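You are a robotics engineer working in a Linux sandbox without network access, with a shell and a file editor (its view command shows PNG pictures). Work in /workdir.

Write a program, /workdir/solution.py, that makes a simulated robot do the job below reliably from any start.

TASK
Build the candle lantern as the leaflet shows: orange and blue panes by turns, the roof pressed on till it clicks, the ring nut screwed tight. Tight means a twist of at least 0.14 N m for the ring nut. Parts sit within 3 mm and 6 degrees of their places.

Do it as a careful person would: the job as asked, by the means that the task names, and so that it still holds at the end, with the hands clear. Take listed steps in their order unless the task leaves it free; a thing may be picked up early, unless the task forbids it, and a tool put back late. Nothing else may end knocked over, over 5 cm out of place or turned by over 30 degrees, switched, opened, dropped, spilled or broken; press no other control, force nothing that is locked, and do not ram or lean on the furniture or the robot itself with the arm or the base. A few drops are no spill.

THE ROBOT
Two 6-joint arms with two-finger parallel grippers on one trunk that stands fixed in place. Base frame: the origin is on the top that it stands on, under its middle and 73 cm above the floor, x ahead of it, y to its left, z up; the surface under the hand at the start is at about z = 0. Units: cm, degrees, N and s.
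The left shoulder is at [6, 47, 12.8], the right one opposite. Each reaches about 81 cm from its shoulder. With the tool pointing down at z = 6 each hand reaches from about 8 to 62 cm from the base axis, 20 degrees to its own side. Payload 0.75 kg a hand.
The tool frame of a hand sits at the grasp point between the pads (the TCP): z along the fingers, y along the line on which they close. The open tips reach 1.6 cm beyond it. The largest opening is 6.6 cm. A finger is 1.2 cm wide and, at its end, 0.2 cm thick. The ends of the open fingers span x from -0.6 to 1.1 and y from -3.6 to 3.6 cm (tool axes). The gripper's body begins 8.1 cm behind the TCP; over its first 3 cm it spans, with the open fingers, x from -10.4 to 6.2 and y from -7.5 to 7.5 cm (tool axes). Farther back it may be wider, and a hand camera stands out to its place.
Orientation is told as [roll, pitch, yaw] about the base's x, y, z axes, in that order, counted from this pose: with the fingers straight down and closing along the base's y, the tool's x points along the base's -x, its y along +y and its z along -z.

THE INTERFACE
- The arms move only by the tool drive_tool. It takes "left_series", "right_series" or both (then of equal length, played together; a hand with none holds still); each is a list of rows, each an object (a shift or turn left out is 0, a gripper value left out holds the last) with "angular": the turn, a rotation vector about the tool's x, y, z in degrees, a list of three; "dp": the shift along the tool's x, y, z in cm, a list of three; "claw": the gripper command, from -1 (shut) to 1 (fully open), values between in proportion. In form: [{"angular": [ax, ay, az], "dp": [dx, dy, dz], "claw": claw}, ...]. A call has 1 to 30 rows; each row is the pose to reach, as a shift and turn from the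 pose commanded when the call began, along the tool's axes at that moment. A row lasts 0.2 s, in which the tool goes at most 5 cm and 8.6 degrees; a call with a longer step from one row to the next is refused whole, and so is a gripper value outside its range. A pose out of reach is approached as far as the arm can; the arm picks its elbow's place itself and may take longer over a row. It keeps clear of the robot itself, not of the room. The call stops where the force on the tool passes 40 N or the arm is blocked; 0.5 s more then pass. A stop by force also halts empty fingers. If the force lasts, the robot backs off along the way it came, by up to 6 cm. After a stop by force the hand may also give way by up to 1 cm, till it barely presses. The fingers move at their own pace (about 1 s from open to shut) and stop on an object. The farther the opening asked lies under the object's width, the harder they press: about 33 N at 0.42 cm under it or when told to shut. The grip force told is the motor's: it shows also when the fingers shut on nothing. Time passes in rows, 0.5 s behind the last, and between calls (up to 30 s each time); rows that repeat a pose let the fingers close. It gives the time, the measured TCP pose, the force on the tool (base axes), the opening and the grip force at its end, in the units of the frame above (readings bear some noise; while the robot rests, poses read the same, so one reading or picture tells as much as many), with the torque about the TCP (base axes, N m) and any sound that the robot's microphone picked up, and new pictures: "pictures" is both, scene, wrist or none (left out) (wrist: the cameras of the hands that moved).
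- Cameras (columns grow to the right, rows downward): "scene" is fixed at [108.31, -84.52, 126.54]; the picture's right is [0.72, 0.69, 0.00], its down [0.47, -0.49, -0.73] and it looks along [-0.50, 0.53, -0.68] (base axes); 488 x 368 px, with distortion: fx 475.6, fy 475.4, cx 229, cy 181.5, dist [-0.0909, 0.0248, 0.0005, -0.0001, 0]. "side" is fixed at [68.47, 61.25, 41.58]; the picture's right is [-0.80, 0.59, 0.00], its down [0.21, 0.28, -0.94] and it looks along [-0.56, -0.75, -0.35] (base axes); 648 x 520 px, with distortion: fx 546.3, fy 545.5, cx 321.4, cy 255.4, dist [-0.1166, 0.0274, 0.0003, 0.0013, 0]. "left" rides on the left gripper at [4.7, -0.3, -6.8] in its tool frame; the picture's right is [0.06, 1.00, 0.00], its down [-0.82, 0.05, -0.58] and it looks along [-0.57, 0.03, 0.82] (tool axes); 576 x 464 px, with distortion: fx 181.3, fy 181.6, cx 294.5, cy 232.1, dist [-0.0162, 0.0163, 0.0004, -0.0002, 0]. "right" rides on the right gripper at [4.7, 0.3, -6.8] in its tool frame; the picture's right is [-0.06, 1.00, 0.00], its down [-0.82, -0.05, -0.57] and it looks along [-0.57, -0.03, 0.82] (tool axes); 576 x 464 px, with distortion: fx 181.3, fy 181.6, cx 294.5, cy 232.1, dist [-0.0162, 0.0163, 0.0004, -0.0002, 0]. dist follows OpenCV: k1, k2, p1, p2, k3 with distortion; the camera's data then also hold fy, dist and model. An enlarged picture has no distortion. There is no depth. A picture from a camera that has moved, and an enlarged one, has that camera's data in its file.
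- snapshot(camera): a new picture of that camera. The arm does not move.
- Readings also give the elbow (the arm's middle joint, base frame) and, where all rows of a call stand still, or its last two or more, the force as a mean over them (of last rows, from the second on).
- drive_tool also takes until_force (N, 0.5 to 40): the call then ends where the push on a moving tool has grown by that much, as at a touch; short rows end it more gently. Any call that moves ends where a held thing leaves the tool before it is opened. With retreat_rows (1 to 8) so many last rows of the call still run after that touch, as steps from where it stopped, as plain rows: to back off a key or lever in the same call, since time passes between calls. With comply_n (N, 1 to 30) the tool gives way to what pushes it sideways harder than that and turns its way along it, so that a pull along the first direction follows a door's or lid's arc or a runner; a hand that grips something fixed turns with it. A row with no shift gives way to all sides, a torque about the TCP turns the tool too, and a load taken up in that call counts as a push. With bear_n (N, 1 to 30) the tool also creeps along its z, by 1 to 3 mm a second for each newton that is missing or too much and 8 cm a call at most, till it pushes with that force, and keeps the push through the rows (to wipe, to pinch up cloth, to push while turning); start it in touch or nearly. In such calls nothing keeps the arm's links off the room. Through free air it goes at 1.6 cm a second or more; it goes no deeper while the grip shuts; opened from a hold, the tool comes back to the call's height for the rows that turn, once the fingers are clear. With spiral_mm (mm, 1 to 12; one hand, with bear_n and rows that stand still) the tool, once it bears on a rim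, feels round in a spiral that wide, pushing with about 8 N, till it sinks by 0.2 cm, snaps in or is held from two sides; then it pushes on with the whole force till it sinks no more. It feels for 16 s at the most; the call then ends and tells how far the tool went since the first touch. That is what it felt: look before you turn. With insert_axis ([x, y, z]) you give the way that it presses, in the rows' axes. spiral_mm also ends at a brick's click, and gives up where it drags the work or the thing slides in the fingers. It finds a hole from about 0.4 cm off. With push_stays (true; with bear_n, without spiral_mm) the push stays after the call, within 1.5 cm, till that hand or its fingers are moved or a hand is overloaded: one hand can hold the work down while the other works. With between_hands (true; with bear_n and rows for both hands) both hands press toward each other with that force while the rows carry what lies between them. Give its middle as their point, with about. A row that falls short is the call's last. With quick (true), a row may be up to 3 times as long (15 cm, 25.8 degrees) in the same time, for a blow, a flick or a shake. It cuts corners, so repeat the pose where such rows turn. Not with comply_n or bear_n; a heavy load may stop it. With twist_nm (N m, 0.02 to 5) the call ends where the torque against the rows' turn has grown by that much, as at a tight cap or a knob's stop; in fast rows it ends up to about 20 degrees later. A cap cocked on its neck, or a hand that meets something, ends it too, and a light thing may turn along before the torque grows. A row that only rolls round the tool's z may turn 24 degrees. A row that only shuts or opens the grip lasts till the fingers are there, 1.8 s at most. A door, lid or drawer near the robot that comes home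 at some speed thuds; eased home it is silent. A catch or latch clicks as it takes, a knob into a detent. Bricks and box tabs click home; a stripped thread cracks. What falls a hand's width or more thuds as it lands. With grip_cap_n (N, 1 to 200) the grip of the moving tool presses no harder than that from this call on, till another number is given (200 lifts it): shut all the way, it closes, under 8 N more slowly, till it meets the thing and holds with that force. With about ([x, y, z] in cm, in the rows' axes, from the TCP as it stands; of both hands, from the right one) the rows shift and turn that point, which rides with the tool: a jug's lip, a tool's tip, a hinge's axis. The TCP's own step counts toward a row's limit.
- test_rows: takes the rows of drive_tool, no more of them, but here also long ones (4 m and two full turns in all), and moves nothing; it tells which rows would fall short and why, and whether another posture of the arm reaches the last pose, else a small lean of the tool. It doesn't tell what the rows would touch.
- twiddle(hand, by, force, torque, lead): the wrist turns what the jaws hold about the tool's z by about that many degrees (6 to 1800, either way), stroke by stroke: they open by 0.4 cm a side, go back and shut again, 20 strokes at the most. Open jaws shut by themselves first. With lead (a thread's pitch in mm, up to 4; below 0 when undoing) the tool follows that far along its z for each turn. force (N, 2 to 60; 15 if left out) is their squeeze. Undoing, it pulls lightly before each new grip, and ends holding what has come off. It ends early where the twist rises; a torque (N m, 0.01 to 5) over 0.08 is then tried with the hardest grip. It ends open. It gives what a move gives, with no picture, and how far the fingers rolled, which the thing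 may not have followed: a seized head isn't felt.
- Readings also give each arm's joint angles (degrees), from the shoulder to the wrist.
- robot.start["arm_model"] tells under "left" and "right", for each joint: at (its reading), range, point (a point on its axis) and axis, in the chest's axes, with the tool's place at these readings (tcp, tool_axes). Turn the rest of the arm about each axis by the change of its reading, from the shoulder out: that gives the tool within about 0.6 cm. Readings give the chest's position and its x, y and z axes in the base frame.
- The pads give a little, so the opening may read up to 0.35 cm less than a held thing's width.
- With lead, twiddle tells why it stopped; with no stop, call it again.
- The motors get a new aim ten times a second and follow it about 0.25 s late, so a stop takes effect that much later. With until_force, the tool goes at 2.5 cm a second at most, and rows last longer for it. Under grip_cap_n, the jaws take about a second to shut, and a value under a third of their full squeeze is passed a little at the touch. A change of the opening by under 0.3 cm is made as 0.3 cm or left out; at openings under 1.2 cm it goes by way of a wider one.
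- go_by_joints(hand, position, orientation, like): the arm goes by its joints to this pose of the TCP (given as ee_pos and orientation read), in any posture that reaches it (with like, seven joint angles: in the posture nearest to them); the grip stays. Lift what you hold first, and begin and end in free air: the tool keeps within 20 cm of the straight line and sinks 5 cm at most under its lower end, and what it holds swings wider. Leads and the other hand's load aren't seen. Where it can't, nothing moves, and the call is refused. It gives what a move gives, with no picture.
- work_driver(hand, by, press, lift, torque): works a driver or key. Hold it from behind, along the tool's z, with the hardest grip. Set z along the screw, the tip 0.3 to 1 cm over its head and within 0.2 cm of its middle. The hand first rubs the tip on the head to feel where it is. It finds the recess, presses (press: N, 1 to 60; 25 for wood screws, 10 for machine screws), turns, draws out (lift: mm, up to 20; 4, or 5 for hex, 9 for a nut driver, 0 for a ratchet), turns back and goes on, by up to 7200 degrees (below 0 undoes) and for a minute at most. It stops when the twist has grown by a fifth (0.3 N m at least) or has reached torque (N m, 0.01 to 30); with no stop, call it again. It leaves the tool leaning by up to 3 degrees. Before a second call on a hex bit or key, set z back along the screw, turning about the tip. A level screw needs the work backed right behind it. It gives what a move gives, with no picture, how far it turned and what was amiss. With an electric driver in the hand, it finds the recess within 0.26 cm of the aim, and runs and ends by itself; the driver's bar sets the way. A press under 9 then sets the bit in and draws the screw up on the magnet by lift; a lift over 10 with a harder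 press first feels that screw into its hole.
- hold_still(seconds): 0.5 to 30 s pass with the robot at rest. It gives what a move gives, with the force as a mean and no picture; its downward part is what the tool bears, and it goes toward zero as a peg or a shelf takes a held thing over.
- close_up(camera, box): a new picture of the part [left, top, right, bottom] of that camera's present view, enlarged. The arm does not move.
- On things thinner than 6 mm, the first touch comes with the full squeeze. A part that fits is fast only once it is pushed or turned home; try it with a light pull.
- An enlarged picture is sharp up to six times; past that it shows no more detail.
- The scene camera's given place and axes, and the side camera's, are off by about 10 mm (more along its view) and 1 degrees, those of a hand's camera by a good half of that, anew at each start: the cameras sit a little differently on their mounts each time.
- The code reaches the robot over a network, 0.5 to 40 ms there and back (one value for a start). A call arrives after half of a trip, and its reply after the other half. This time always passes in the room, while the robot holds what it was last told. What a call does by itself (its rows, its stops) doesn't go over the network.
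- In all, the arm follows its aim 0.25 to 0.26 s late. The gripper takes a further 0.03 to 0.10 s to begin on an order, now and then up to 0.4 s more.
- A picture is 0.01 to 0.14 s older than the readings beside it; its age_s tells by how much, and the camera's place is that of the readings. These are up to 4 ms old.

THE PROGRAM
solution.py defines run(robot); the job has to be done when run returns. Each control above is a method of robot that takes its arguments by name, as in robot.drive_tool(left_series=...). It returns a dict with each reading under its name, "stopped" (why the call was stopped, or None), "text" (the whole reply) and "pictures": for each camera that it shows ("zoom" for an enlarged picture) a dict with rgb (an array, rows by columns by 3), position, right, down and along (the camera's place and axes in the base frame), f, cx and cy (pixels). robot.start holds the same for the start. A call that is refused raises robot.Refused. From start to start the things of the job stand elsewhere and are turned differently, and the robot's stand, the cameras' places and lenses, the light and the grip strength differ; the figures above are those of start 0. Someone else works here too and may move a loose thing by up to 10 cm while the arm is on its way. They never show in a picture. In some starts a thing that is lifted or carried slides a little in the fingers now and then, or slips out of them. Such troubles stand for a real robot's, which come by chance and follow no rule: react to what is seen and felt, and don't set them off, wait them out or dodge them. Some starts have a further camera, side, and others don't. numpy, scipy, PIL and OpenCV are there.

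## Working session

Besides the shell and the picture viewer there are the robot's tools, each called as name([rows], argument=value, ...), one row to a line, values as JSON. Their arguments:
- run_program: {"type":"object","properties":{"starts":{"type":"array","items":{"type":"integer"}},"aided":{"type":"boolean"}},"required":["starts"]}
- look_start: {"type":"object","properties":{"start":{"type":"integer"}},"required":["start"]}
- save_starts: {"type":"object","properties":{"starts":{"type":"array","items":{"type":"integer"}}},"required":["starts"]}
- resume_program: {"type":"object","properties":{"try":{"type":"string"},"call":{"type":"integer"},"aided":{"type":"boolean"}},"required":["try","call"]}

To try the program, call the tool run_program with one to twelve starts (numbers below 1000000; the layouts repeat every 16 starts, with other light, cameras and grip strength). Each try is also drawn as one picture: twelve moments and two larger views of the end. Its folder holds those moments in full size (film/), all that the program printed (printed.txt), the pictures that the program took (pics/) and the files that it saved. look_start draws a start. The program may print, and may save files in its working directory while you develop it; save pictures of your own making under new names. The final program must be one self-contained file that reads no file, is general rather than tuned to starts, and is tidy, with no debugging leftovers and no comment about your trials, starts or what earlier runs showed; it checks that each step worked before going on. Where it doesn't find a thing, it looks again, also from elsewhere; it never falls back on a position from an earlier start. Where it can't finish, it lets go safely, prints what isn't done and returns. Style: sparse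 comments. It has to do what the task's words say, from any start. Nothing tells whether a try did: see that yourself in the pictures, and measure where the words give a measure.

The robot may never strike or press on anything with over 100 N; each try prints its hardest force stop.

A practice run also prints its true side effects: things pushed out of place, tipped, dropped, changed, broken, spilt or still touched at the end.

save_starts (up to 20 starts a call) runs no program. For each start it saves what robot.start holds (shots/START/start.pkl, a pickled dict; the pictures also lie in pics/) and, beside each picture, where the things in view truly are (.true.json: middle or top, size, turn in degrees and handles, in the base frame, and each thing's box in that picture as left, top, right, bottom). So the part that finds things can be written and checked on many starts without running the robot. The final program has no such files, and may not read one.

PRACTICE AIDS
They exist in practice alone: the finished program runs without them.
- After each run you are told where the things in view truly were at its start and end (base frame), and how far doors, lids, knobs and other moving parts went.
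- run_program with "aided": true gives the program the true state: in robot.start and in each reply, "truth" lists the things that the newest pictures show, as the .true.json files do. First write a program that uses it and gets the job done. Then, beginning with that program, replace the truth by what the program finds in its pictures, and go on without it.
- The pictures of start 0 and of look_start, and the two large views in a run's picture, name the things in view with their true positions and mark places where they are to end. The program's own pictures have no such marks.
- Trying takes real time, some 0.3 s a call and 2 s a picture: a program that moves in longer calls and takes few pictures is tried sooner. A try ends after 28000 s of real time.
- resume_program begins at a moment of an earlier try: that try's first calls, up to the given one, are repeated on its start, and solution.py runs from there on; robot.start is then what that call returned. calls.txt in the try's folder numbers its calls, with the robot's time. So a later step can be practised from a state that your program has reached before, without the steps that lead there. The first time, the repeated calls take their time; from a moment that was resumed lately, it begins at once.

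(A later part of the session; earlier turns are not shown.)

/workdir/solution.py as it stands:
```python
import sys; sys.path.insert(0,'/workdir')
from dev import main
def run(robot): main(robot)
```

run_program(starts=[16,19,21,22,23,25,26,27,28,29,30,31], aided=true)

```text
start 16: the program ran to its end; ended at 920 s after 557 calls; force stops 0; side effects: none; picture: runs/023_start16/film.png
truly, at the start (base frame, cm): lantern frame middle [26.4, -10.3, 5.8], turned 89.0 degrees; candle holder middle [16.8, 9.0, 2.6], turned -146.0 degrees; short candle middle [25.1, 7.9, 2.9], turned 140.0 degrees; orange pane middle [21.7, -34.5, 5.6], turned 160.0 degrees; orange pane middle [23.1, -30.8, 5.6], turned 160.0 degrees; orange pane middle [24.5, -27.0, 5.6], turned 160.0 degrees; blue pane middle [25.2, 16.9, 5.6], turned -164.0 degrees; blue pane middle [24.0, 20.7, 5.6], turned -164.0 degrees; blue pane middle [22.9, 24.6, 5.6], turned -164.0 degrees; lantern roof middle [4.3, 16.1, 4.2], turned 95.0 degrees; ring nut middle [6.8, -15.7, 1.4], turned 129.0 degrees; pane holder middle [24.1, 20.6, 1.3], turned 106.0 degrees; pane holder middle [23.2, -30.7, 1.3], turned 70.0 degrees
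truly, at the end (base frame, cm): lantern frame middle [18.4, 4.8, 5.8], turned 85.0 degrees; candle holder middle [18.3, 4.8, 4.0], turned -169.0 degrees; short candle middle [18.4, 4.8, 7.7], turned 164.0 degrees; orange pane middle [15.0, 0.1, 6.4], turned -35.0 degrees; orange pane middle [24.0, 4.3, 6.4], turned -95.0 degrees; orange pane middle [16.0, 10.0, 6.4], turned -155.0 degrees; blue pane middle [20.8, -0.3, 6.4], turned 25.0 degrees; blue pane middle [21.7, 9.5, 6.4], turned 145.0 degrees; blue pane middle [12.7, 5.3, 6.4], turned 85.0 degrees; lantern roof middle [18.4, 4.8, 14.9], turned 86.0 degrees; ring nut middle [18.4, 4.8, 20.6], turned 72.0 degrees; pane holder middle [23.1, -30.8, 1.3], turned 70.0 degrees; pane holder middle [24.0, 20.7, 1.3], turned 106.0 degrees
The lantern is built.
survey c41 v16 | take_stock c64 v25 | [] | holder c97 v33 | candle c145 v43 | orange c179 v49 | orange c208 v55 | orange c235 v61 | blue c279 v69 | blue c307 v75 | blue c340 v81 | roof c369 v87 | ng nut c553 v96 cpu 36

start 19: the program ran to its end; ended at 878 s after 547 calls; force stops 0; side effects: none; picture: runs/023_start19/film.png
truly, at the start (base frame, cm): lantern frame middle [23.5, -7.3, 5.8], turned -1.0 degrees; candle holder middle [9.4, -12.5, 2.6], turned 0.0 degrees; short candle middle [31.2, 7.0, 2.9], turned -57.0 degrees; orange pane middle [18.4, -39.7, 5.6], turned 163.0 degrees; orange pane middle [19.6, -35.9, 5.6], turned 163.0 degrees; orange pane middle [20.7, -32.1, 5.6], turned 163.0 degrees; blue pane middle [24.7, 17.7, 5.6], turned -167.0 degrees; blue pane middle [23.8, 21.6, 5.6], turned -167.0 degrees; blue pane middle [22.9, 25.5, 5.6], turned -167.0 degrees; lantern roof middle [4.5, 15.5, 4.2],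 turned 179.0 degrees; ring nut middle [15.4, -24.4, 1.4], turned -23.0 degrees; pane holder middle [23.8, 21.5, 1.3], turned 103.0 degrees; pane holder middle [19.6, -35.8, 1.3], turned 73.0 degrees
truly, at the end (base frame, cm): lantern frame middle [19.2, 4.3, 5.8], turned -4.0 degrees; candle holder middle [19.2, 4.2, 4.0], turned 53.0 degrees; short candle middle [19.2, 4.2, 7.7], turned -4.0 degrees; orange pane middle [18.7, -1.4, 6.4], turned 176.0 degrees; orange pane middle [24.3, 6.8, 6.4], turned -64.0 degrees; orange pane middle [14.4, 7.5, 6.4], turned -124.0 degrees; blue pane middle [23.9, 1.1, 6.4], turned 56.0 degrees; blue pane middle [19.6, 10.0, 6.4], turned 176.0 degrees; blue pane middle [14.1, 1.8, 6.4], turned 116.0 degrees; lantern roof middle [19.2, 4.3, 14.9], turned 175.0 degrees; ring nut middle [19.2, 4.3, 20.6], turned -68.0 degrees; pane holder middle [19.6, -35.7, 1.3], turned 72.0 degrees; pane holder middle [23.7, 21.6, 1.3], turned 102.0 degrees
The lantern is built.
survey c40 v16 | take_stock c63 v26 | [] | holder c95 v34 | candle c144 v44 | orange c190 v54 | orange c216 v60 | orange c242 v66 | blue c288 v74 | blue c314 v80 | blue c341 v86 | roof c372 v92 | ng nut c543 v101 cpu 38

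start 21: the program ran to its end; ended at 963 s after 579 calls; force stops 0; side effects: none; picture: runs/023_start21/film.png
truly, at the start (base frame, cm): lantern frame middle [14.6, 4.9, 5.8], turned 91.0 degrees; candle holder middle [18.0, -10.3, 2.6], turned 155.0 degrees; short candle middle [28.9, 5.9, 2.9], turned 14.0 degrees; orange pane middle [24.7, -30.6, 5.6], turned -146.0 degrees; orange pane middle [22.5, -27.3, 5.6], turned -146.0 degrees; orange pane middle [20.3, -24.0, 5.6], turned -146.0 degrees; blue pane middle [27.5, 24.8, 5.6], turned -170.0 degrees; blue pane middle [26.8, 28.7, 5.6], turned -170.0 degrees; blue pane middle [26.1, 32.6, 5.6], turned -170.0 degrees; lantern roof middle [-1.0, 21.0, 4.2], turned 90.0 degrees; ring nut middle [10.4, -8.1, 1.4], turned 115.0 degrees; pane holder middle [26.8, 28.6, 1.3], turned 100.0 degrees; pane holder middle [22.4, -27.2, 1.3], turned 124.0 degrees
truly, at the end (base frame, cm): lantern frame middle [19.8, 4.5, 5.8], turned 91.0 degrees; candle holder middle [19.8, 4.5, 4.0], turned 135.0 degrees; short candle middle [19.8, 4.6, 7.7], turned 109.0 degrees; orange pane middle [16.9, -0.5, 6.4], turned -29.0 degrees; orange pane middle [25.5, 4.6, 6.4], turned -89.0 degrees; orange pane middle [17.0, 9.4, 6.4], turned -149.0 degrees; blue pane middle [22.6, -0.5, 6.4], turned 31.0 degrees; blue pane middle [22.5, 9.5, 6.4], turned 150.0 degrees; blue pane middle [14.1, 4.5, 6.4], turned 91.0 degrees; lantern roof middle [19.8, 4.5, 14.9], turned 151.0 degrees; ring nut middle [19.8, 4.5, 20.6], turned -103.0 degrees; pane holder middle [26.7, 28.7, 1.3], turned 98.0 degrees; pane holder middle [22.4, -27.2, 1.3], turned 124.0 degrees
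The lantern is built.
survey c44 v16 | take_stock c88 v36 | ['blue pane 0.5 -0', 'rack 0.5 -0'] | holder c120 v44 | candle c156 v52 | orange c199 v60 | orange c228 v66 | orange c255 v72 | blue c303 v80 | blue c335 v86 | blue c366 v92 | roof c398 v98 | ng nut c575 v107 cpu 43

start 22: the program ran to its end; ended at 877 s after 540 calls; force stops 0; side effects: none; picture: runs/023_start22/film.png
truly, at the start (base frame, cm): lantern frame middle [27.9, -11.5, 5.8], turned 171.0 degrees; candle holder middle [-8.2, -17.4, 2.6], turned -171.0 degrees; short candle middle [24.7, 2.0, 2.9], turned 125.0 degrees; orange pane middle [6.5, -29.6, 5.6], turned 173.0 degrees; orange pane middle [7.0, -25.6, 5.6], turned 173.0 degrees; orange pane middle [7.5, -21.6, 5.6], turned 173.0 degrees; blue pane middle [14.6, 17.3, 5.6], turned 148.0 degrees; blue pane middle [16.7, 20.7, 5.6], turned 148.0 degrees; blue pane middle [18.9, 24.1, 5.6], turned 148.0 degrees; lantern roof middle [-3.0, 14.8, 4.2], turned 92.0 degrees; ring nut middle [14.2, 3.3, 1.4], turned 147.0 degrees; pane holder middle [16.7, 20.6, 1.3], turned 58.0 degrees; pane holder middle [7.0, -25.5, 1.3], turned 83.0 degrees
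truly, at the end (base frame, cm): lantern frame middle [28.1, 9.3, 5.8], turned 170.0 degrees; candle holder middle [28.1, 9.3, 4.0], turned -176.0 degrees; short candle middle [28.1, 9.3, 7.7], turned 111.0 degrees; orange pane middle [27.1, 3.7, 6.4], turned -10.0 degrees; orange pane middle [33.5, 11.2, 6.4], turned 111.0 degrees; orange pane middle [23.7, 12.9, 6.4], turned 50.0 degrees; blue pane middle [32.5, 5.6, 6.4], turned 50.0 degrees; blue pane middle [29.1, 14.9, 6.4], turned 171.0 degrees; blue pane middle [22.7, 7.4, 6.4], turned 110.0 degrees; lantern roof middle [28.1, 9.3, 14.9], turned 171.0 degrees; ring nut middle [28.1, 9.3, 20.6], turned -83.0 degrees; pane holder middle [16.7, 20.7, 1.3], turned 57.0 degrees; pane holder middle [7.0, -25.6, 1.3], turned 83.0 degrees
The lantern is built.
survey c41 v16 | take_stock c76 v31 | ['blue pane 0.5 0', 'blue pane 0.5 0', 'blue pane 0.5 0', 'rack 0.6 0'] | holder c110 v39 | candle c145 v47 | orange c173 v53 | orange c203 v59 | orange c230 v65 | blue c284 v73 | blue c311 v79 | blue c339 v85 | roof c368 v91 | ng nut c536 v100 cpu 35

start 23: the program ran to its end; ended at 863 s after 543 calls; force stops 0; side effects: none; picture: runs/023_start23/film.png
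truly, at the start (base frame, cm): lantern frame middle [19.0, 0.2, 5.8], turned -83.0 degrees; candle holder middle [13.8, -20.1, 2.6], turned -16.0 degrees; short candle middle [31.1, 1.8, 2.9], turned -155.0 degrees; orange pane middle [27.1, -24.2, 5.6], turned -170.0 degrees; orange pane middle [26.4, -20.2, 5.6], turned -170.0 degrees; orange pane middle [25.7, -16.3, 5.6], turned -170.0 degrees; blue pane middle [15.7, 20.4, 5.6], turned 147.0 degrees; blue pane middle [17.9, 23.8, 5.6], turned 147.0 degrees; blue pane middle [20.1, 27.1, 5.6], turned 147.0 degrees; lantern roof middle [-1.3, 25.5, 4.2], turned 92.0 degrees; ring nut middle [5.6, -11.2, 1.4], turned 26.0 degrees; pane holder middle [26.4, -20.1, 1.3], turned 100.0 degrees; pane holder middle [17.8, 23.7, 1.3], turned 57.0 degrees
truly, at the end (base frame, cm): lantern frame middle [18.9, 5.2, 5.8], turned -81.0 degrees; candle holder middle [18.9, 5.1, 4.0], turned 21.0 degrees; short candle middle [18.9, 5.2, 7.7], turned -51.0 degrees; orange pane middle [16.9, -0.2, 6.4], turned -20.0 degrees; orange pane middle [24.5, 6.1, 6.4], turned -80.0 degrees; orange pane middle [15.2, 9.5, 6.4], turned -140.0 degrees; blue pane middle [22.5, 0.8, 6.4], turned 39.0 degrees; blue pane middle [20.9, 10.5, 6.4], turned 159.0 degrees; blue pane middle [13.2, 4.1, 6.4], turned 100.0 degrees; lantern roof middle [18.9, 5.2, 15.0], turned 157.0 degrees; ring nut middle [18.9, 5.2, 20.7], turned 67.0 degrees; pane holder middle [26.3, -20.4, 1.3], turned 101.0 degrees; pane holder middle [17.9, 23.9, 1.3], turned 56.0 degrees
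The lantern is built.
survey c41 v16 | take_stock c65 v28 | ['roof 0.5 -1'] | holder c96 v36 | candle c131 v44 | orange c176 v52 | orange c204 v58 | orange c231 v64 | blue c275 v72 | blue c307 v78 | blue c335 v84 | roof c362 v90 | ng nut c539 v99 cpu 38

start 25: the program ran to its end; ended at 967 s after 596 calls; force stops 0; side effects: none; picture: runs/023_start25/film.png
truly, at the start (base frame, cm): lantern frame middle [27.5, -6.3, 5.8], turned 75.0 degrees; candle holder middle [-4.6, -17.8, 2.6], turned -134.0 degrees; short candle middle [31.2, 9.2, 2.9], turned -54.0 degrees; orange pane middle [23.4, -28.9, 5.6], turned -155.0 degrees; orange pane middle [21.7, -25.3, 5.6], turned -155.0 degrees; orange pane middle [20.0, -21.6, 5.6], turned -155.0 degrees; blue pane middle [16.4, 16.1, 5.6], turned -161.0 degrees; blue pane middle [15.0, 19.8, 5.6], turned -161.0 degrees; blue pane middle [13.7, 23.6, 5.6], turned -161.0 degrees; lantern roof middle [-0.3, 15.1, 4.2], turned 85.0 degrees; ring nut middle [2.0, -17.2, 1.4], turned -104.0 degrees; pane holder middle [21.7, -25.2, 1.3], turned 115.0 degrees; pane holder middle [15.1, 19.7, 1.3], turned 109.0 degrees
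truly, at the end (base frame, cm): lantern frame middle [19.2, 4.9, 5.8], turned 73.0 degrees; candle holder middle [19.2, 4.9, 4.0], turned 179.0 degrees; short candle middle [19.2, 4.9, 7.7], turned -42.0 degrees; orange pane middle [15.0, 1.0, 6.4], turned -47.0 degrees; orange pane middle [24.7, 3.2, 6.4], turned -107.0 degrees; orange pane middle [18.0, 10.5, 6.4], turned -167.0 degrees; blue pane middle [20.5, -0.7, 6.4], turned -167.0 degrees; blue pane middle [23.5, 8.7, 6.4], turned -47.0 degrees; blue pane middle [13.7, 6.6, 6.4], turned -107.0 degrees; lantern roof middle [19.2, 4.9, 14.9], turned 72.0 degrees; ring nut middle [19.2, 4.9, 20.6], turned -120.0 degrees; pane holder middle [21.6, -25.2, 1.3], turned 113.0 degrees; pane holder middle [15.0, 19.9, 1.3], turned 110.0 degrees
The lantern is built.
survey c40 v16 | take_stock c88 v37 | ['orange pane 0.6 0', 'orange pane 0.5 0', 'orange pane 0.6 0', 'rack 0.6 0'] | holder c121 v45 | candle c176 v55 | orange c221 v63 | orange c253 v69 | orange c281 v75 | blue c325 v83 | blue c352 v89 | blue c383 v95 | roof c413 v101 | ng nut c592 v110 cpu 43

start 26: the program ran to its end; ended at 882 s after 552 calls; force stops 0; side effects: none; picture: runs/023_start26/film.png
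truly, at the start (base frame, cm): lantern frame middle [15.8, -3.4, 5.8], turned 98.0 degrees; candle holder middle [-1.0, -27.0, 2.6], turned -162.0 degrees; short candle middle [23.5, 9.3, 2.9], turned 22.0 degrees; orange pane middle [26.0, -25.7, 5.6], turned -180.0 degrees; orange pane middle [26.0, -21.7, 5.6], turned -180.0 degrees; orange pane middle [26.0, -17.7, 5.6], turned -180.0 degrees; blue pane middle [23.3, 19.8, 5.6], turned -157.0 degrees; blue pane middle [21.7, 23.4, 5.6], turned -157.0 degrees; blue pane middle [20.1, 27.1, 5.6], turned -157.0 degrees; lantern roof middle [4.5, 18.2, 4.2], turned 89.0 degrees; ring nut middle [10.3, -18.8, 1.4], turned -89.0 degrees; pane holder middle [26.0, -21.6, 1.3], turned 90.0 degrees; pane holder middle [21.7, 23.3, 1.3], turned 113.0 degrees
truly, at the end (base frame, cm): lantern frame middle [18.8, 4.7, 5.8], turned 97.0 degrees; candle holder middle [18.8, 4.7, 4.0], turned 173.0 degrees; short candle middle [18.7, 4.7, 7.7], turned 0.0 degrees; orange pane middle [16.5, -0.6, 6.4], turned -23.0 degrees; orange pane middle [24.4, 5.4, 6.4], turned -83.0 degrees; orange pane middle [15.4, 9.3, 6.4], turned -143.0 degrees; blue pane middle [22.2, 0.1, 6.4], turned 37.0 degrees; blue pane middle [21.0, 10.0, 6.4], turned 157.0 degrees; blue pane middle [13.1, 4.1, 6.4], turned 97.0 degrees; lantern roof middle [18.8, 4.7, 14.9], turned 96.0 degrees; ring nut middle [18.8, 4.7, 20.6], turned 66.0 degrees; pane holder middle [25.9, -21.8, 1.3], turned 90.0 degrees; pane holder middle [21.7, 23.3, 1.3], turned 113.0 degrees
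The lantern is built.
survey c41 v16 | take_stock c70 v30 | [] | holder c99 v38 | candle c135 v46 | orange c169 v52 | orange c197 v58 | orange c226 v64 | blue c270 v72 | blue c301 v78 | blue c328 v84 | roof c371 v93 | ng nut c548 v103 cpu 42

start 27: the program ran to its end; ended at 877 s after 552 calls; force stops 0; side effects: none; picture: runs/023_start27/film.png
truly, at the start (base frame, cm): lantern frame middle [23.1, -1.7, 5.8], turned -147.0 degrees; candle holder middle [4.6, -27.5, 2.6], turned -85.0 degrees; short candle middle [16.6, 16.1, 2.9], turned 80.0 degrees; orange pane middle [18.0, -34.0, 5.6], turned -148.0 degrees; orange pane middle [15.8, -30.6, 5.6], turned -148.0 degrees; orange pane middle [13.7, -27.2, 5.6], turned -148.0 degrees; blue pane middle [15.9, 25.2, 5.6], turned 165.0 degrees; blue pane middle [16.9, 29.1, 5.6], turned 165.0 degrees; blue pane middle [17.9, 32.9, 5.6], turned 165.0 degrees; lantern roof middle [0.2, 18.5, 4.2], turned 86.0 degrees; ring nut middle [8.9, -18.4, 1.4], turned 6.0 degrees; pane holder middle [16.8, 28.9, 1.3], turned 75.0 degrees; pane holder middle [15.8, -30.5, 1.3], turned 122.0 degrees
truly, at the end (base frame, cm): lantern frame middle [19.5, 4.3, 5.8], turned -147.0 degrees; candle holder middle [19.5, 4.3, 4.0], turned -49.0 degrees; short candle middle [19.6, 4.3, 7.7], turned 59.0 degrees; orange pane middle [16.9, -0.9, 6.4], turned -27.0 degrees; orange pane middle [25.2, 4.5, 6.4], turned -87.0 degrees; orange pane middle [16.4, 9.0, 6.4], turned -147.0 degrees; blue pane middle [22.7, -0.5, 6.4], turned 33.0 degrees; blue pane middle [22.2, 9.3, 6.4], turned 153.0 degrees; blue pane middle [13.8, 4.0, 6.4], turned 93.0 degrees; lantern roof middle [19.5, 4.3, 14.9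], turned 93.0 degrees; ring nut middle [19.5, 4.3, 20.6], turned -101.0 degrees; pane holder middle [15.8, -30.6, 1.3], turned 121.0 degrees; pane holder middle [16.8, 29.0, 1.3], turned 76.0 degrees
The lantern is built.
survey c44 v17 | take_stock c65 v26 | [] | holder c94 v34 | candle c129 v42 | orange c175 v50 | orange c203 v56 | orange c238 v62 | blue c282 v70 | blue c310 v76 | blue c337 v82 | roof c374 v92 | ng nut c548 v101 cpu 38

start 28: the program ran to its end; ended at 931 s after 593 calls; force stops 0; side effects: none; picture: runs/023_start28/film.png
truly, at the start (base frame, cm): lantern frame middle [21.9, -4.8, 5.8], turned 171.0 degrees; candle holder middle [15.8, -36.3, 2.6], turned -108.0 degrees; short candle middle [14.0, 9.5, 2.9], turned -46.0 degrees; orange pane middle [14.6, -26.7, 5.6], turned -170.0 degrees; orange pane middle [13.9, -22.8, 5.6], turned -170.0 degrees; orange pane middle [13.2, -18.8, 5.6], turned -170.0 degrees; blue pane middle [25.7, 32.5, 5.6], turned 167.0 degrees; blue pane middle [26.6, 36.4, 5.6], turned 167.0 degrees; blue pane middle [27.5, 40.3, 5.6], turned 167.0 degrees; lantern roof middle [4.7, 26.4, 4.2], turned 96.0 degrees; ring nut middle [8.5, -5.4, 1.4], turned -33.0 degrees; pane holder middle [26.6, 36.3, 1.3], turned 77.0 degrees; pane holder middle [13.9, -22.6, 1.3], turned 100.0 degrees
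truly, at the end (base frame, cm): lantern frame middle [20.8, 4.6, 5.8], turned 171.0 degrees; candle holder middle [20.8, 4.7, 4.0], turned -117.0 degrees; short candle middle [20.8, 4.6, 7.7], turned -52.0 degrees; orange pane middle [19.9, -1.0, 6.4], turned 171.0 degrees; orange pane middle [26.1, 6.7, 6.4], turned -69.0 degrees; orange pane middle [16.3, 8.1, 6.4], turned -129.0 degrees; blue pane middle [25.2, 1.0, 6.4], turned 51.0 degrees; blue pane middle [21.6, 10.3, 6.4], turned 172.0 degrees; blue pane middle [15.5, 2.5, 6.4], turned 111.0 degrees; lantern roof middle [20.8, 4.6, 14.9], turned 111.0 degrees; ring nut middle [20.8, 4.6, 20.6], turned -99.0 degrees; pane holder middle [26.6, 36.3, 1.3], turned 77.0 degrees; pane holder middle [13.8, -22.6, 1.3], turned 98.0 degrees
Trying again: the candle holder is not where it was.
   at c92 v34 [('r', [16.4, -36.1, 13.6], 0.0, None)]
Trying again: the ring nut is not where it was.
   at c401 v98 [('l', [20.8, 4.9, 21.8], 4.44, None), ('r', [24.2, -17.8, 8.3], 3.37, None)]
The lantern is built.
survey c43 v16 | take_stock c80 v33 | ['rack 0.5 -0'] | holder c133 v44 | candle c166 v52 | orange c193 v58 | orange c221 v64 | orange c249 v70 | blue c296 v78 | blue c326 v84 | blue c353 v90 | roof c381 v96 | ng nut c589 v109 cpu 41

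start 29: the program ran to its end; ended at 932 s after 582 calls; force stops 0; side effects: none; picture: runs/023_start29/film.png
truly, at the start (base frame, cm): lantern frame middle [18.8, -0.7, 5.8], turned -67.0 degrees; candle holder middle [2.3, -25.6, 2.6], turned -122.0 degrees; short candle middle [4.8, 9.6, 2.9], turned 90.0 degrees; orange pane middle [24.3, -30.5, 5.6], turned -151.0 degrees; orange pane middle [22.4, -27.0, 5.6], turned -151.0 degrees; orange pane middle [20.5, -23.5, 5.6], turned -151.0 degrees; blue pane middle [20.7, 25.7, 5.6], turned 164.0 degrees; blue pane middle [21.8, 29.6, 5.6], turned 164.0 degrees; blue pane middle [22.9, 33.4, 5.6], turned 164.0 degrees; lantern roof middle [1.3, 21.9, 4.2], turned 89.0 degrees; ring nut middle [4.7, -9.7, 1.4], turned -142.0 degrees; pane holder middle [21.8, 29.5, 1.3], turned 74.0 degrees; pane holder middle [22.4, -26.9, 1.3], turned 119.0 degrees
truly, at the end (base frame, cm): lantern frame middle [19.2, 3.8, 5.8], turned -72.0 degrees; candle holder middle [19.2, 3.8, 4.0], turned 159.0 degrees; short candle middle [19.2, 3.8, 7.7], turned 134.0 degrees; orange pane middle [17.9, -1.8, 6.4], turned 168.0 degrees; orange pane middle [24.6, 5.5, 6.4], turned -72.0 degrees; orange pane middle [14.9, 7.5, 6.4], turned -132.0 degrees; blue pane middle [23.5, 0.0, 6.4], turned 48.0 degrees; blue pane middle [20.3, 9.4, 6.4], turned 168.0 degrees; blue pane middle [13.7, 1.9, 6.4], turned 108.0 degrees; lantern roof middle [19.2, 3.8, 14.9], turned 107.0 degrees; ring nut middle [19.2, 3.8, 20.6], turned -113.0 degrees; pane holder middle [21.9, 29.8, 1.3], turned 76.0 degrees; pane holder middle [22.3, -26.9, 1.3], turned 118.0 degrees
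Trying again: the candle holder is not where it was.
   at c85 v29 [('r', [30.1, -15.2, 11.6], 3.55, None)]
The lantern is built.
survey c43 v16 | take_stock c64 v26 | ['blue pane 0.5 -0', 'blue pane 0.5 -0', 'rack 0.5 -0'] | holder c125 v39 | candle c159 v47 | orange c212 v59 | orange c239 v65 | orange c271 v71 | blue c321 v79 | blue c348 v85 | blue c378 v91 | roof c406 v97 | ng nut c578 v107 cpu 40

start 30: the program ran to its end; ended at 844 s after 518 calls; force stops 0; side effects: none; picture: runs/023_start30/film.png
truly, at the start (base frame, cm): lantern frame middle [16.9, -7.6, 5.8], turned -88.0 degrees; candle holder middle [4.5, -25.5, 2.6], turned 123.0 degrees; short candle middle [32.8, 0.7, 2.9], turned -116.0 degrees; orange pane middle [24.8, -40.9, 5.6], turned -163.0 degrees; orange pane middle [23.7, -37.1, 5.6], turned -163.0 degrees; orange pane middle [22.5, -33.3, 5.6], turned -163.0 degrees; blue pane middle [30.1, 13.3, 5.6], turned 166.0 degrees; blue pane middle [31.1, 17.2, 5.6], turned 166.0 degrees; blue pane middle [32.0, 21.1, 5.6], turned 166.0 degrees; lantern roof middle [4.3, 15.9, 4.2], turned 79.0 degrees; ring nut middle [5.5, -16.1, 1.4], turned -5.0 degrees; pane holder middle [31.0, 17.1, 1.3], turned 76.0 degrees; pane holder middle [23.6, -37.0, 1.3], turned 107.0 degrees
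truly, at the end (base frame, cm): lantern frame middle [18.6, 5.1, 5.8], turned -89.0 degrees; candle holder middle [18.6, 5.1, 4.0], turned 93.0 degrees; short candle middle [18.7, 5.1, 7.7], turned -81.0 degrees; orange pane middle [15.8, 0.1, 6.4], turned -29.0 degrees; orange pane middle [24.4, 5.2, 6.4], turned -89.0 degrees; orange pane middle [15.6, 10.0, 6.4], turned -149.0 degrees; blue pane middle [21.6, 0.2, 6.4], turned 31.0 degrees; blue pane middle [21.4, 10.1, 6.4], turned 151.0 degrees; blue pane middle [12.9, 5.0, 6.4], turned 91.0 degrees; lantern roof middle [18.6, 5.1, 14.9], turned 91.0 degrees; ring nut middle [18.6, 5.1, 20.6], turned 91.0 degrees; pane holder middle [23.6, -37.0, 1.3], turned 107.0 degrees; pane holder middle [31.0, 17.5, 1.3], turned 74.0 degrees
The lantern is built.
survey c39 v16 | take_stock c64 v28 | ['rack 0.5 -0', 'rack 0.5 -1'] | holder c97 v36 | candle c130 v44 | orange c159 v50 | orange c188 v56 | orange c217 v62 | blue c261 v70 | blue c288 v76 | blue c316 v82 | roof c345 v88 | ng nut c514 v97 cpu 37

start 31: the program ran to its end; ended at 953 s after 596 calls; force stops 0; side effects: none; picture: runs/023_start31/film.png
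truly, at the start (base frame, cm): lantern frame middle [27.0, -6.3, 5.8], turned -55.0 degrees; candle holder middle [27.3, -29.8, 2.6], turned -81.0 degrees; short candle middle [19.0, 14.5, 2.9], turned 107.0 degrees; orange pane middle [9.7, -33.4, 5.6], turned -161.0 degrees; orange pane middle [8.4, -29.6, 5.6], turned -161.0 degrees; orange pane middle [7.1, -25.8, 5.6], turned -161.0 degrees; blue pane middle [21.1, 27.5, 5.6], turned 167.0 degrees; blue pane middle [22.0, 31.4, 5.6], turned 167.0 degrees; blue pane middle [22.9, 35.3, 5.6], turned 167.0 degrees; lantern roof middle [-1.2, 21.7, 4.2], turned 89.0 degrees; ring nut middle [2.3, -9.7, 1.4], turned -121.0 degrees; pane holder middle [22.0, 31.2, 1.3], turned 77.0 degrees; pane holder middle [8.3, -29.5, 1.3], turned 109.0 degrees
truly, at the end (base frame, cm): lantern frame middle [18.9, 4.5, 5.8], turned -59.0 degrees; candle holder middle [18.9, 4.5, 4.0], turned -23.0 degrees; short candle middle [18.9, 4.5, 7.7], turned 112.0 degrees; orange pane middle [14.1, 1.4, 6.4], turned -59.0 degrees; orange pane middle [23.9, 1.7, 6.4], turned -119.0 degrees; orange pane middle [18.8, 10.2, 6.4], turned -179.0 degrees; blue pane middle [19.0, -1.3, 6.4], turned -179.0 degrees; blue pane middle [23.8, 7.3, 6.4], turned 121.0 degrees; blue pane middle [14.0, 7.3, 6.4], turned 61.0 degrees; lantern roof middle [18.9, 4.5, 14.9], turned 121.0 degrees; ring nut middle [18.9, 4.5, 20.6], turned 95.0 degrees; pane holder middle [22.0, 31.3, 1.3], turned 77.0 degrees; pane holder middle [8.3, -29.5, 1.3], turned 108.0 degrees
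The lantern is built.
survey c40 v16 | take_stock c84 v37 | ['roof 0.5 0', 'blue pane 0.6 0', 'blue pane 0.6 0', 'blue pane 0.6 0', 'rack 0.7 0'] | holder c125 v45 | candle c174 v55 | orange c222 v63 | orange c252 v69 | orange c279 v75 | blue c329 v83 | blue c359 v89 | blue c388 v95 | roof c418 v101 | ng nut c592 v110 cpu 42
```

```bash
cd /workdir && ls && wc -l src/*.py && cat stub.sh && cat build.py && ls runs | tail -20
```

```text
__pycache__
batch.py
batch2.py
build.py
colstat.py
dev.py
devlib.py
fitarm.py
fitarm2.py
fitdims.py
fitframe.py
lab.py
mock.py
mont.py
offline.py
pics
plot.py
runs
shots
solution.py
src
start0
stub.sh
tmp
   84 src/a_geom.py
   49 src/b_kin.py
  262 src/c_vision.py
   96 src/d_shapes.py
   86 src/e_belief.py
  294 src/f_hand.py
  183 src/g_scene.py
  212 src/h_search.py
  323 src/i_handle.py
  239 src/j_job.py
 1828 total
printf "import sys; sys.path.insert(0,'/workdir')\nfrom dev import main\ndef run(robot): main(robot)\n" > /workdir/solution.py
import glob
open('/workdir/solution.py','w').write(''.join(open(f).read() for f in sorted(glob.glob('/workdir/src/[a-z]_*.py'))))
020_start1
020_start12
020_start4
020_start8
021_start4
021_start8
022_start17
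022_start18
023_start16
023_start19
023_start21
023_start22
023_start23
023_start25
023_start26
023_start27
023_start28
023_start29
023_start30
023_start31
```

```bash
cd /workdir && cat src/j_job.py
```

```text
# ---------------------------------------------------------------- the job

NUT_SEAT = ROOF_SEAT + CHIMNEY_TOP
TIGHT = 0.34
WINDOW = [(x, 0, z) for x in np.linspace(-2.2, 2.2, 9) for z in np.linspace(1.5, 8.5, 9)]
OVER_PANE = [(x, 0, PANE_HEIGHT + z) for x in np.linspace(-2.4, 2.4, 15) for z in (0.4, 0.55)]
HOLDER_AXIS = [Z * z for z in np.linspace(0.5, 4.8, 30)]
CANDLE_AXIS = [Z * z for z in np.linspace(2.4, 5.2, 30)]


class Builder(Handler):
    def survey(self):
        self.find(self.frame)
        self.calibrate()

    def take_stock(self):
        self.find(self.roof, *self.panes['orange'], *self.panes['blue'], self.holder, self.nut, self.candle)
        self.first_side = round((heading(self.right.arm.shoulder - self.frame.middle) - heading(self.frame.pose[:3, 0])) / 60)

    def leave(self, hand):
        """From here on the held part counts as sitting in the frame."""
        part, hand.held = hand.held, None
        part.put(self.frame, part.seat, SEATED)

    def views_of(self, part):
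        """Pictures of a fitted part from one place after another, with the frame made out in each."""
        hand = min(self.hands, key=lambda h: norm(h.pose[:3, 3] - part.middle))
        for _ in range(3):
            self.post_watcher(hand, part, part.pose, [hand.q])
            view = self.look_at(hand.other, self.frame, part)
            if self.observe(self.frame, view, NUDGED, ROUGH):
                yield view
            self.spent.append(hand.other.q)

    def is_there(self, view, part, points, colour):
        shown = self.shows(view, part, points, colour)
        return len(shown) > 5 and shown.mean() > 0.5

    def fit_upright(self, part, base, entry, axis, colour):
        """The holder on its peg, or the candle in the holder."""
        if part.parent is not self.frame:
            hand = self.enter(part, standing(range(30, 390, 60), base), entry, 0)
            hand.press(lambda: self.off(part)[2] < 0.2 and hand.force[2] > 14, 33)
            if self.off(part)[2] > 0.35:
                raise Trouble(f'the {part.name} does not go home')
            self.leave(hand)
            self.let_go(hand, CLEAR_OF_FRAME + 2 - hand.pose[2, 3])
        if not any(self.is_there(view, part, axis, colour) for view in self.views_of(part)):
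            raise Missing(part)

    def fit_pane(self, pane):
        """Each colour takes every second side of the frame."""
        panes, first = self.panes[pane.colour], self.first_side + (pane.colour == 'blue')
        seats = [spin(Z, 60 * (first + 2 * k)) @ flat(SLOT_APOTHEM, 0, 90, FLOOR) for k in range(panes.index(pane), 3)]
        if pane.parent is not self.frame:
            hand = self.enter(pane, [seats[0], seats[0] @ spin(Z, 180)], FRAME_TOP - FLOOR, 2.0, also=seats[1:])
            for height in (7.4, 5.6, 3.8, 2.0):
                self.aim(hand, height)
                if not hand.press(lambda: self.off(pane)[2] < height + 0.7, 28):
                    raise Trouble(f'the {pane.name} sticks in its slot')
            self.leave(hand)
            self.let_go(hand, 3.5)
        there = False
        for view in self.views_of(pane):
            if self.is_there(view, pane, WINDOW, pane.colour):
                there = True
                if not self.is_there(view, pane, OVER_PANE, pane.colour):
                    return
                self.push_home(view.hand.other, pane)
        raise Trouble(f'the {pane.name} stands proud') if there else Missing(pane)

    def push_home(self, hand, pane):
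        """Bear on a pane's top edge with the shut fingertips."""
        tips = [pose(Z * (PANE_HEIGHT + 1.6), down(yaw)) for yaw in (90, -90)]
        grasp = self.best_grasp(hand, pane, tips, 0, rise=3.5)[1]
        if grasp is None:
            raise Trouble(f'no room to push the {pane.name} home')
        T = pane.pose @ grasp
        hand.grip(0)
        self.go(hand, hand.joints_for(pose(Z * 3.5) @ T, bend=10.0))
        hand.settle(pose(Z * 3) @ T)
        hand.press(lambda: hand.pose[2, 3] < T[2, 3] + 0.1, 25)
        hand.rise(4)

    def seen_off(self, part, doubt):
        """How far from its seat a part on top of the frame is seen to be."""
        for view in self.views_of(part):
            if self.observe(part, view, doubt):
                return self.off(part)
        raise Missing(part)

    def nearest_hand(self):
        return self.left if self.frame.pose[1, 3] > 0 else self.right

    def fit_roof(self):
        roof, frame = self.roof, self.frame
        if roof.parent is frame and norm(self.off(roof)[:2]) < 0.4:
            hand = self.nearest_hand()
            self.clasp(hand, roof, *by_the_top(ROOF))
        else:
            hand = self.enter(roof, standing(range(0, 360, 60), ROOF_SEAT), FRAME_TOP - ROOF_SEAT, 0)
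            self.leave(hand)
        hand.heard = ''
        with suppress(Stopped):
            hand.press(lambda: self.clicked(hand) and hand.force[2] > 20, 37)
        self.let_go(hand, 5)
        if self.seen_off(roof, (0.1, 0.1, 0.3, 1.5, 1.5, 1))[2] > (0.25 if self.clicked(hand) else 0.12):
            raise Trouble('the roof has not clicked home')
        frame.shape, frame.bulk = LANTERN, LANTERN_BULK
        self.things.remove(roof)

    @staticmethod
    def clicked(hand):
        return 'snap' in hand.heard or 'click' in hand.heard

    def fit_nut(self):
        nut = self.nut
        if nut.parent is self.frame:
            hand = self.nearest_hand()
            self.clasp(hand, nut, *by_the_top(NUT))
        else:
            hand = self.enter(nut, standing(range(0, 360, 30), NUT_SEAT), ROOF_SEAT + STUD_TOP - NUT_SEAT, 0, roll=-160)
            self.leave(hand)
            self.centre(hand)
            hand.press(lambda: False, 8)
        try:
            tight = self.screw_down(hand)
        finally:
            nut.seat = flat(0, 0, heading(-(inv(self.frame.pose) @ hand.pose)[:3, 0]), NUT_SEAT)
            nut.put(self.frame, nut.seat, (0.1, 0.1, 0.4, 2, 2, 5))
        self.let_go(hand, 5)
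        if self.seen_off(nut, (0.1, 0.1, 0.1, 2, 2, 8))[2] > 0.28 or not tight:
            raise Trouble('the ring nut is not down and tight')

    def centre(self, hand, height=None):
        """Stand the hand upright over the stud."""
        top = apply(self.frame.pose, Z * NUT_SEAT)
        top[2] = hand.pose[2, 3] if height is None else top[2] + height
        hand.settle(pose(top, down(heading(-hand.pose[:3, 0]))), tolerance=(0.06, 0.06, 0.2, 0.8, 0.8, 3), tries=6)

    def screw_down(self, hand):
        """Turn the nut by strokes of the wrist. Tells whether it has come tight."""
        for stroke in range(26):
            snug = hand.wind(160) or stroke > 15
            if hand.q[5] > 120:
                hand.grip(4.6)
                hand.follow([hand.q - 180 * ROLL])
                self.centre(hand, HOLDS[NUT].height + max(0.5 - 0.05 * stroke, 0))
                self.shut(hand, self.nut, HOLDS[NUT].width)
            if snug:
                hand.press(lambda: False, hand.force[2] + 8)
                for _ in range(30):
                    hand.send([hand.aim + 1.2 * ROLL] * 2)
                    if hand.twist > TIGHT:
                        return True
        return False

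    # ---- when a step goes wrong

    def back_out(self, hand):
        """Take note of a part that has slipped out, let go of what is not carried, and get into free air."""
        part = hand.held
        if part and not hand.gripping:
            if part.seat is not None and norm(self.off(part)[:2]) < 1.0:
                self.leave(hand)
            else:
                part.put(None, part.pose, ROUGH)
                hand.held, part.found = None, False
        if hand.held is None and hand.claw == -1:
            hand.grip(min(hand.opening + 0.9, OPEN))
        if hand.other.held and hand.held is None or hand.other.held is None or hand.pose[2, 2] < -0.9:
            for _ in range(5):
                path = hand.line(hand.pose, hand.pose @ pose(-Z * 3))
                if path is None or self.clearance(hand, hand.q, self.obstacles(hand)) > 1.0:
                    break
                hand.follow(path[1:], 1.0)
        hand.synchronise()

    def recover(self, trouble):
        for hand in sorted(self.hands, key=lambda h: h.held is not None):
            self.back_out(hand)
        if self.setbacks == 4:
            for hand in self.hands:
                if hand.held:
                    self.set_down(hand)
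        if self.first_side is not None:
            suspects = [t for t in self.things if t.colour and not t.found]
            suspects += [trouble.thing] if isinstance(trouble, Missing) else []
            for thing in dict.fromkeys([self.frame] + suspects):
                self.locate(thing)

    def persist(self, step, *arguments):
        trouble, self.spent = None, []
        for self.setbacks in range(8):
            try:
                if trouble:
                    self.recover(trouble)
                return step(*arguments)
            except Lost:
                raise
            except Trouble as error:
                print(f'Trying again: {error}.')
                trouble = error
        raise trouble

    def steps(self):
        yield 'finding the frame', self.survey
        yield 'finding the parts', self.take_stock
        yield 'the candle holder', self.fit_upright, self.holder, FLOOR, PEG_TOP - FLOOR, HOLDER_AXIS, 'brass'
        yield 'the candle', self.fit_upright, self.candle, FLOOR + CUP_FLOOR, HOLDER_TOP - CUP_FLOOR, CANDLE_AXIS, 'pale'
        for colour, panes in self.panes.items():
            for k, pane in enumerate(panes):
                yield f'{colour} pane {k + 1}', self.fit_pane, pane
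        yield 'the roof', self.fit_roof
        yield 'the ring nut', self.fit_nut

    def build(self):
        steps, self.first_side = list(self.steps()), None
        try:
            for hand in self.hands:
                hand.synchronise()
            while steps:
                self.persist(*steps[0][1:])
                steps.pop(0)
            print('The lantern is built.')
        except Trouble as trouble:
            print(f'Giving up: {trouble}. Not done: {", ".join(step[0] for step in steps)}.')
        for hand in self.hands:
            with suppress(Trouble):
                self.back_out(hand)
                if hand.held:
                    self.set_down(hand)
                self.park(hand)


def run(robot):
    Builder(robot).build()
```

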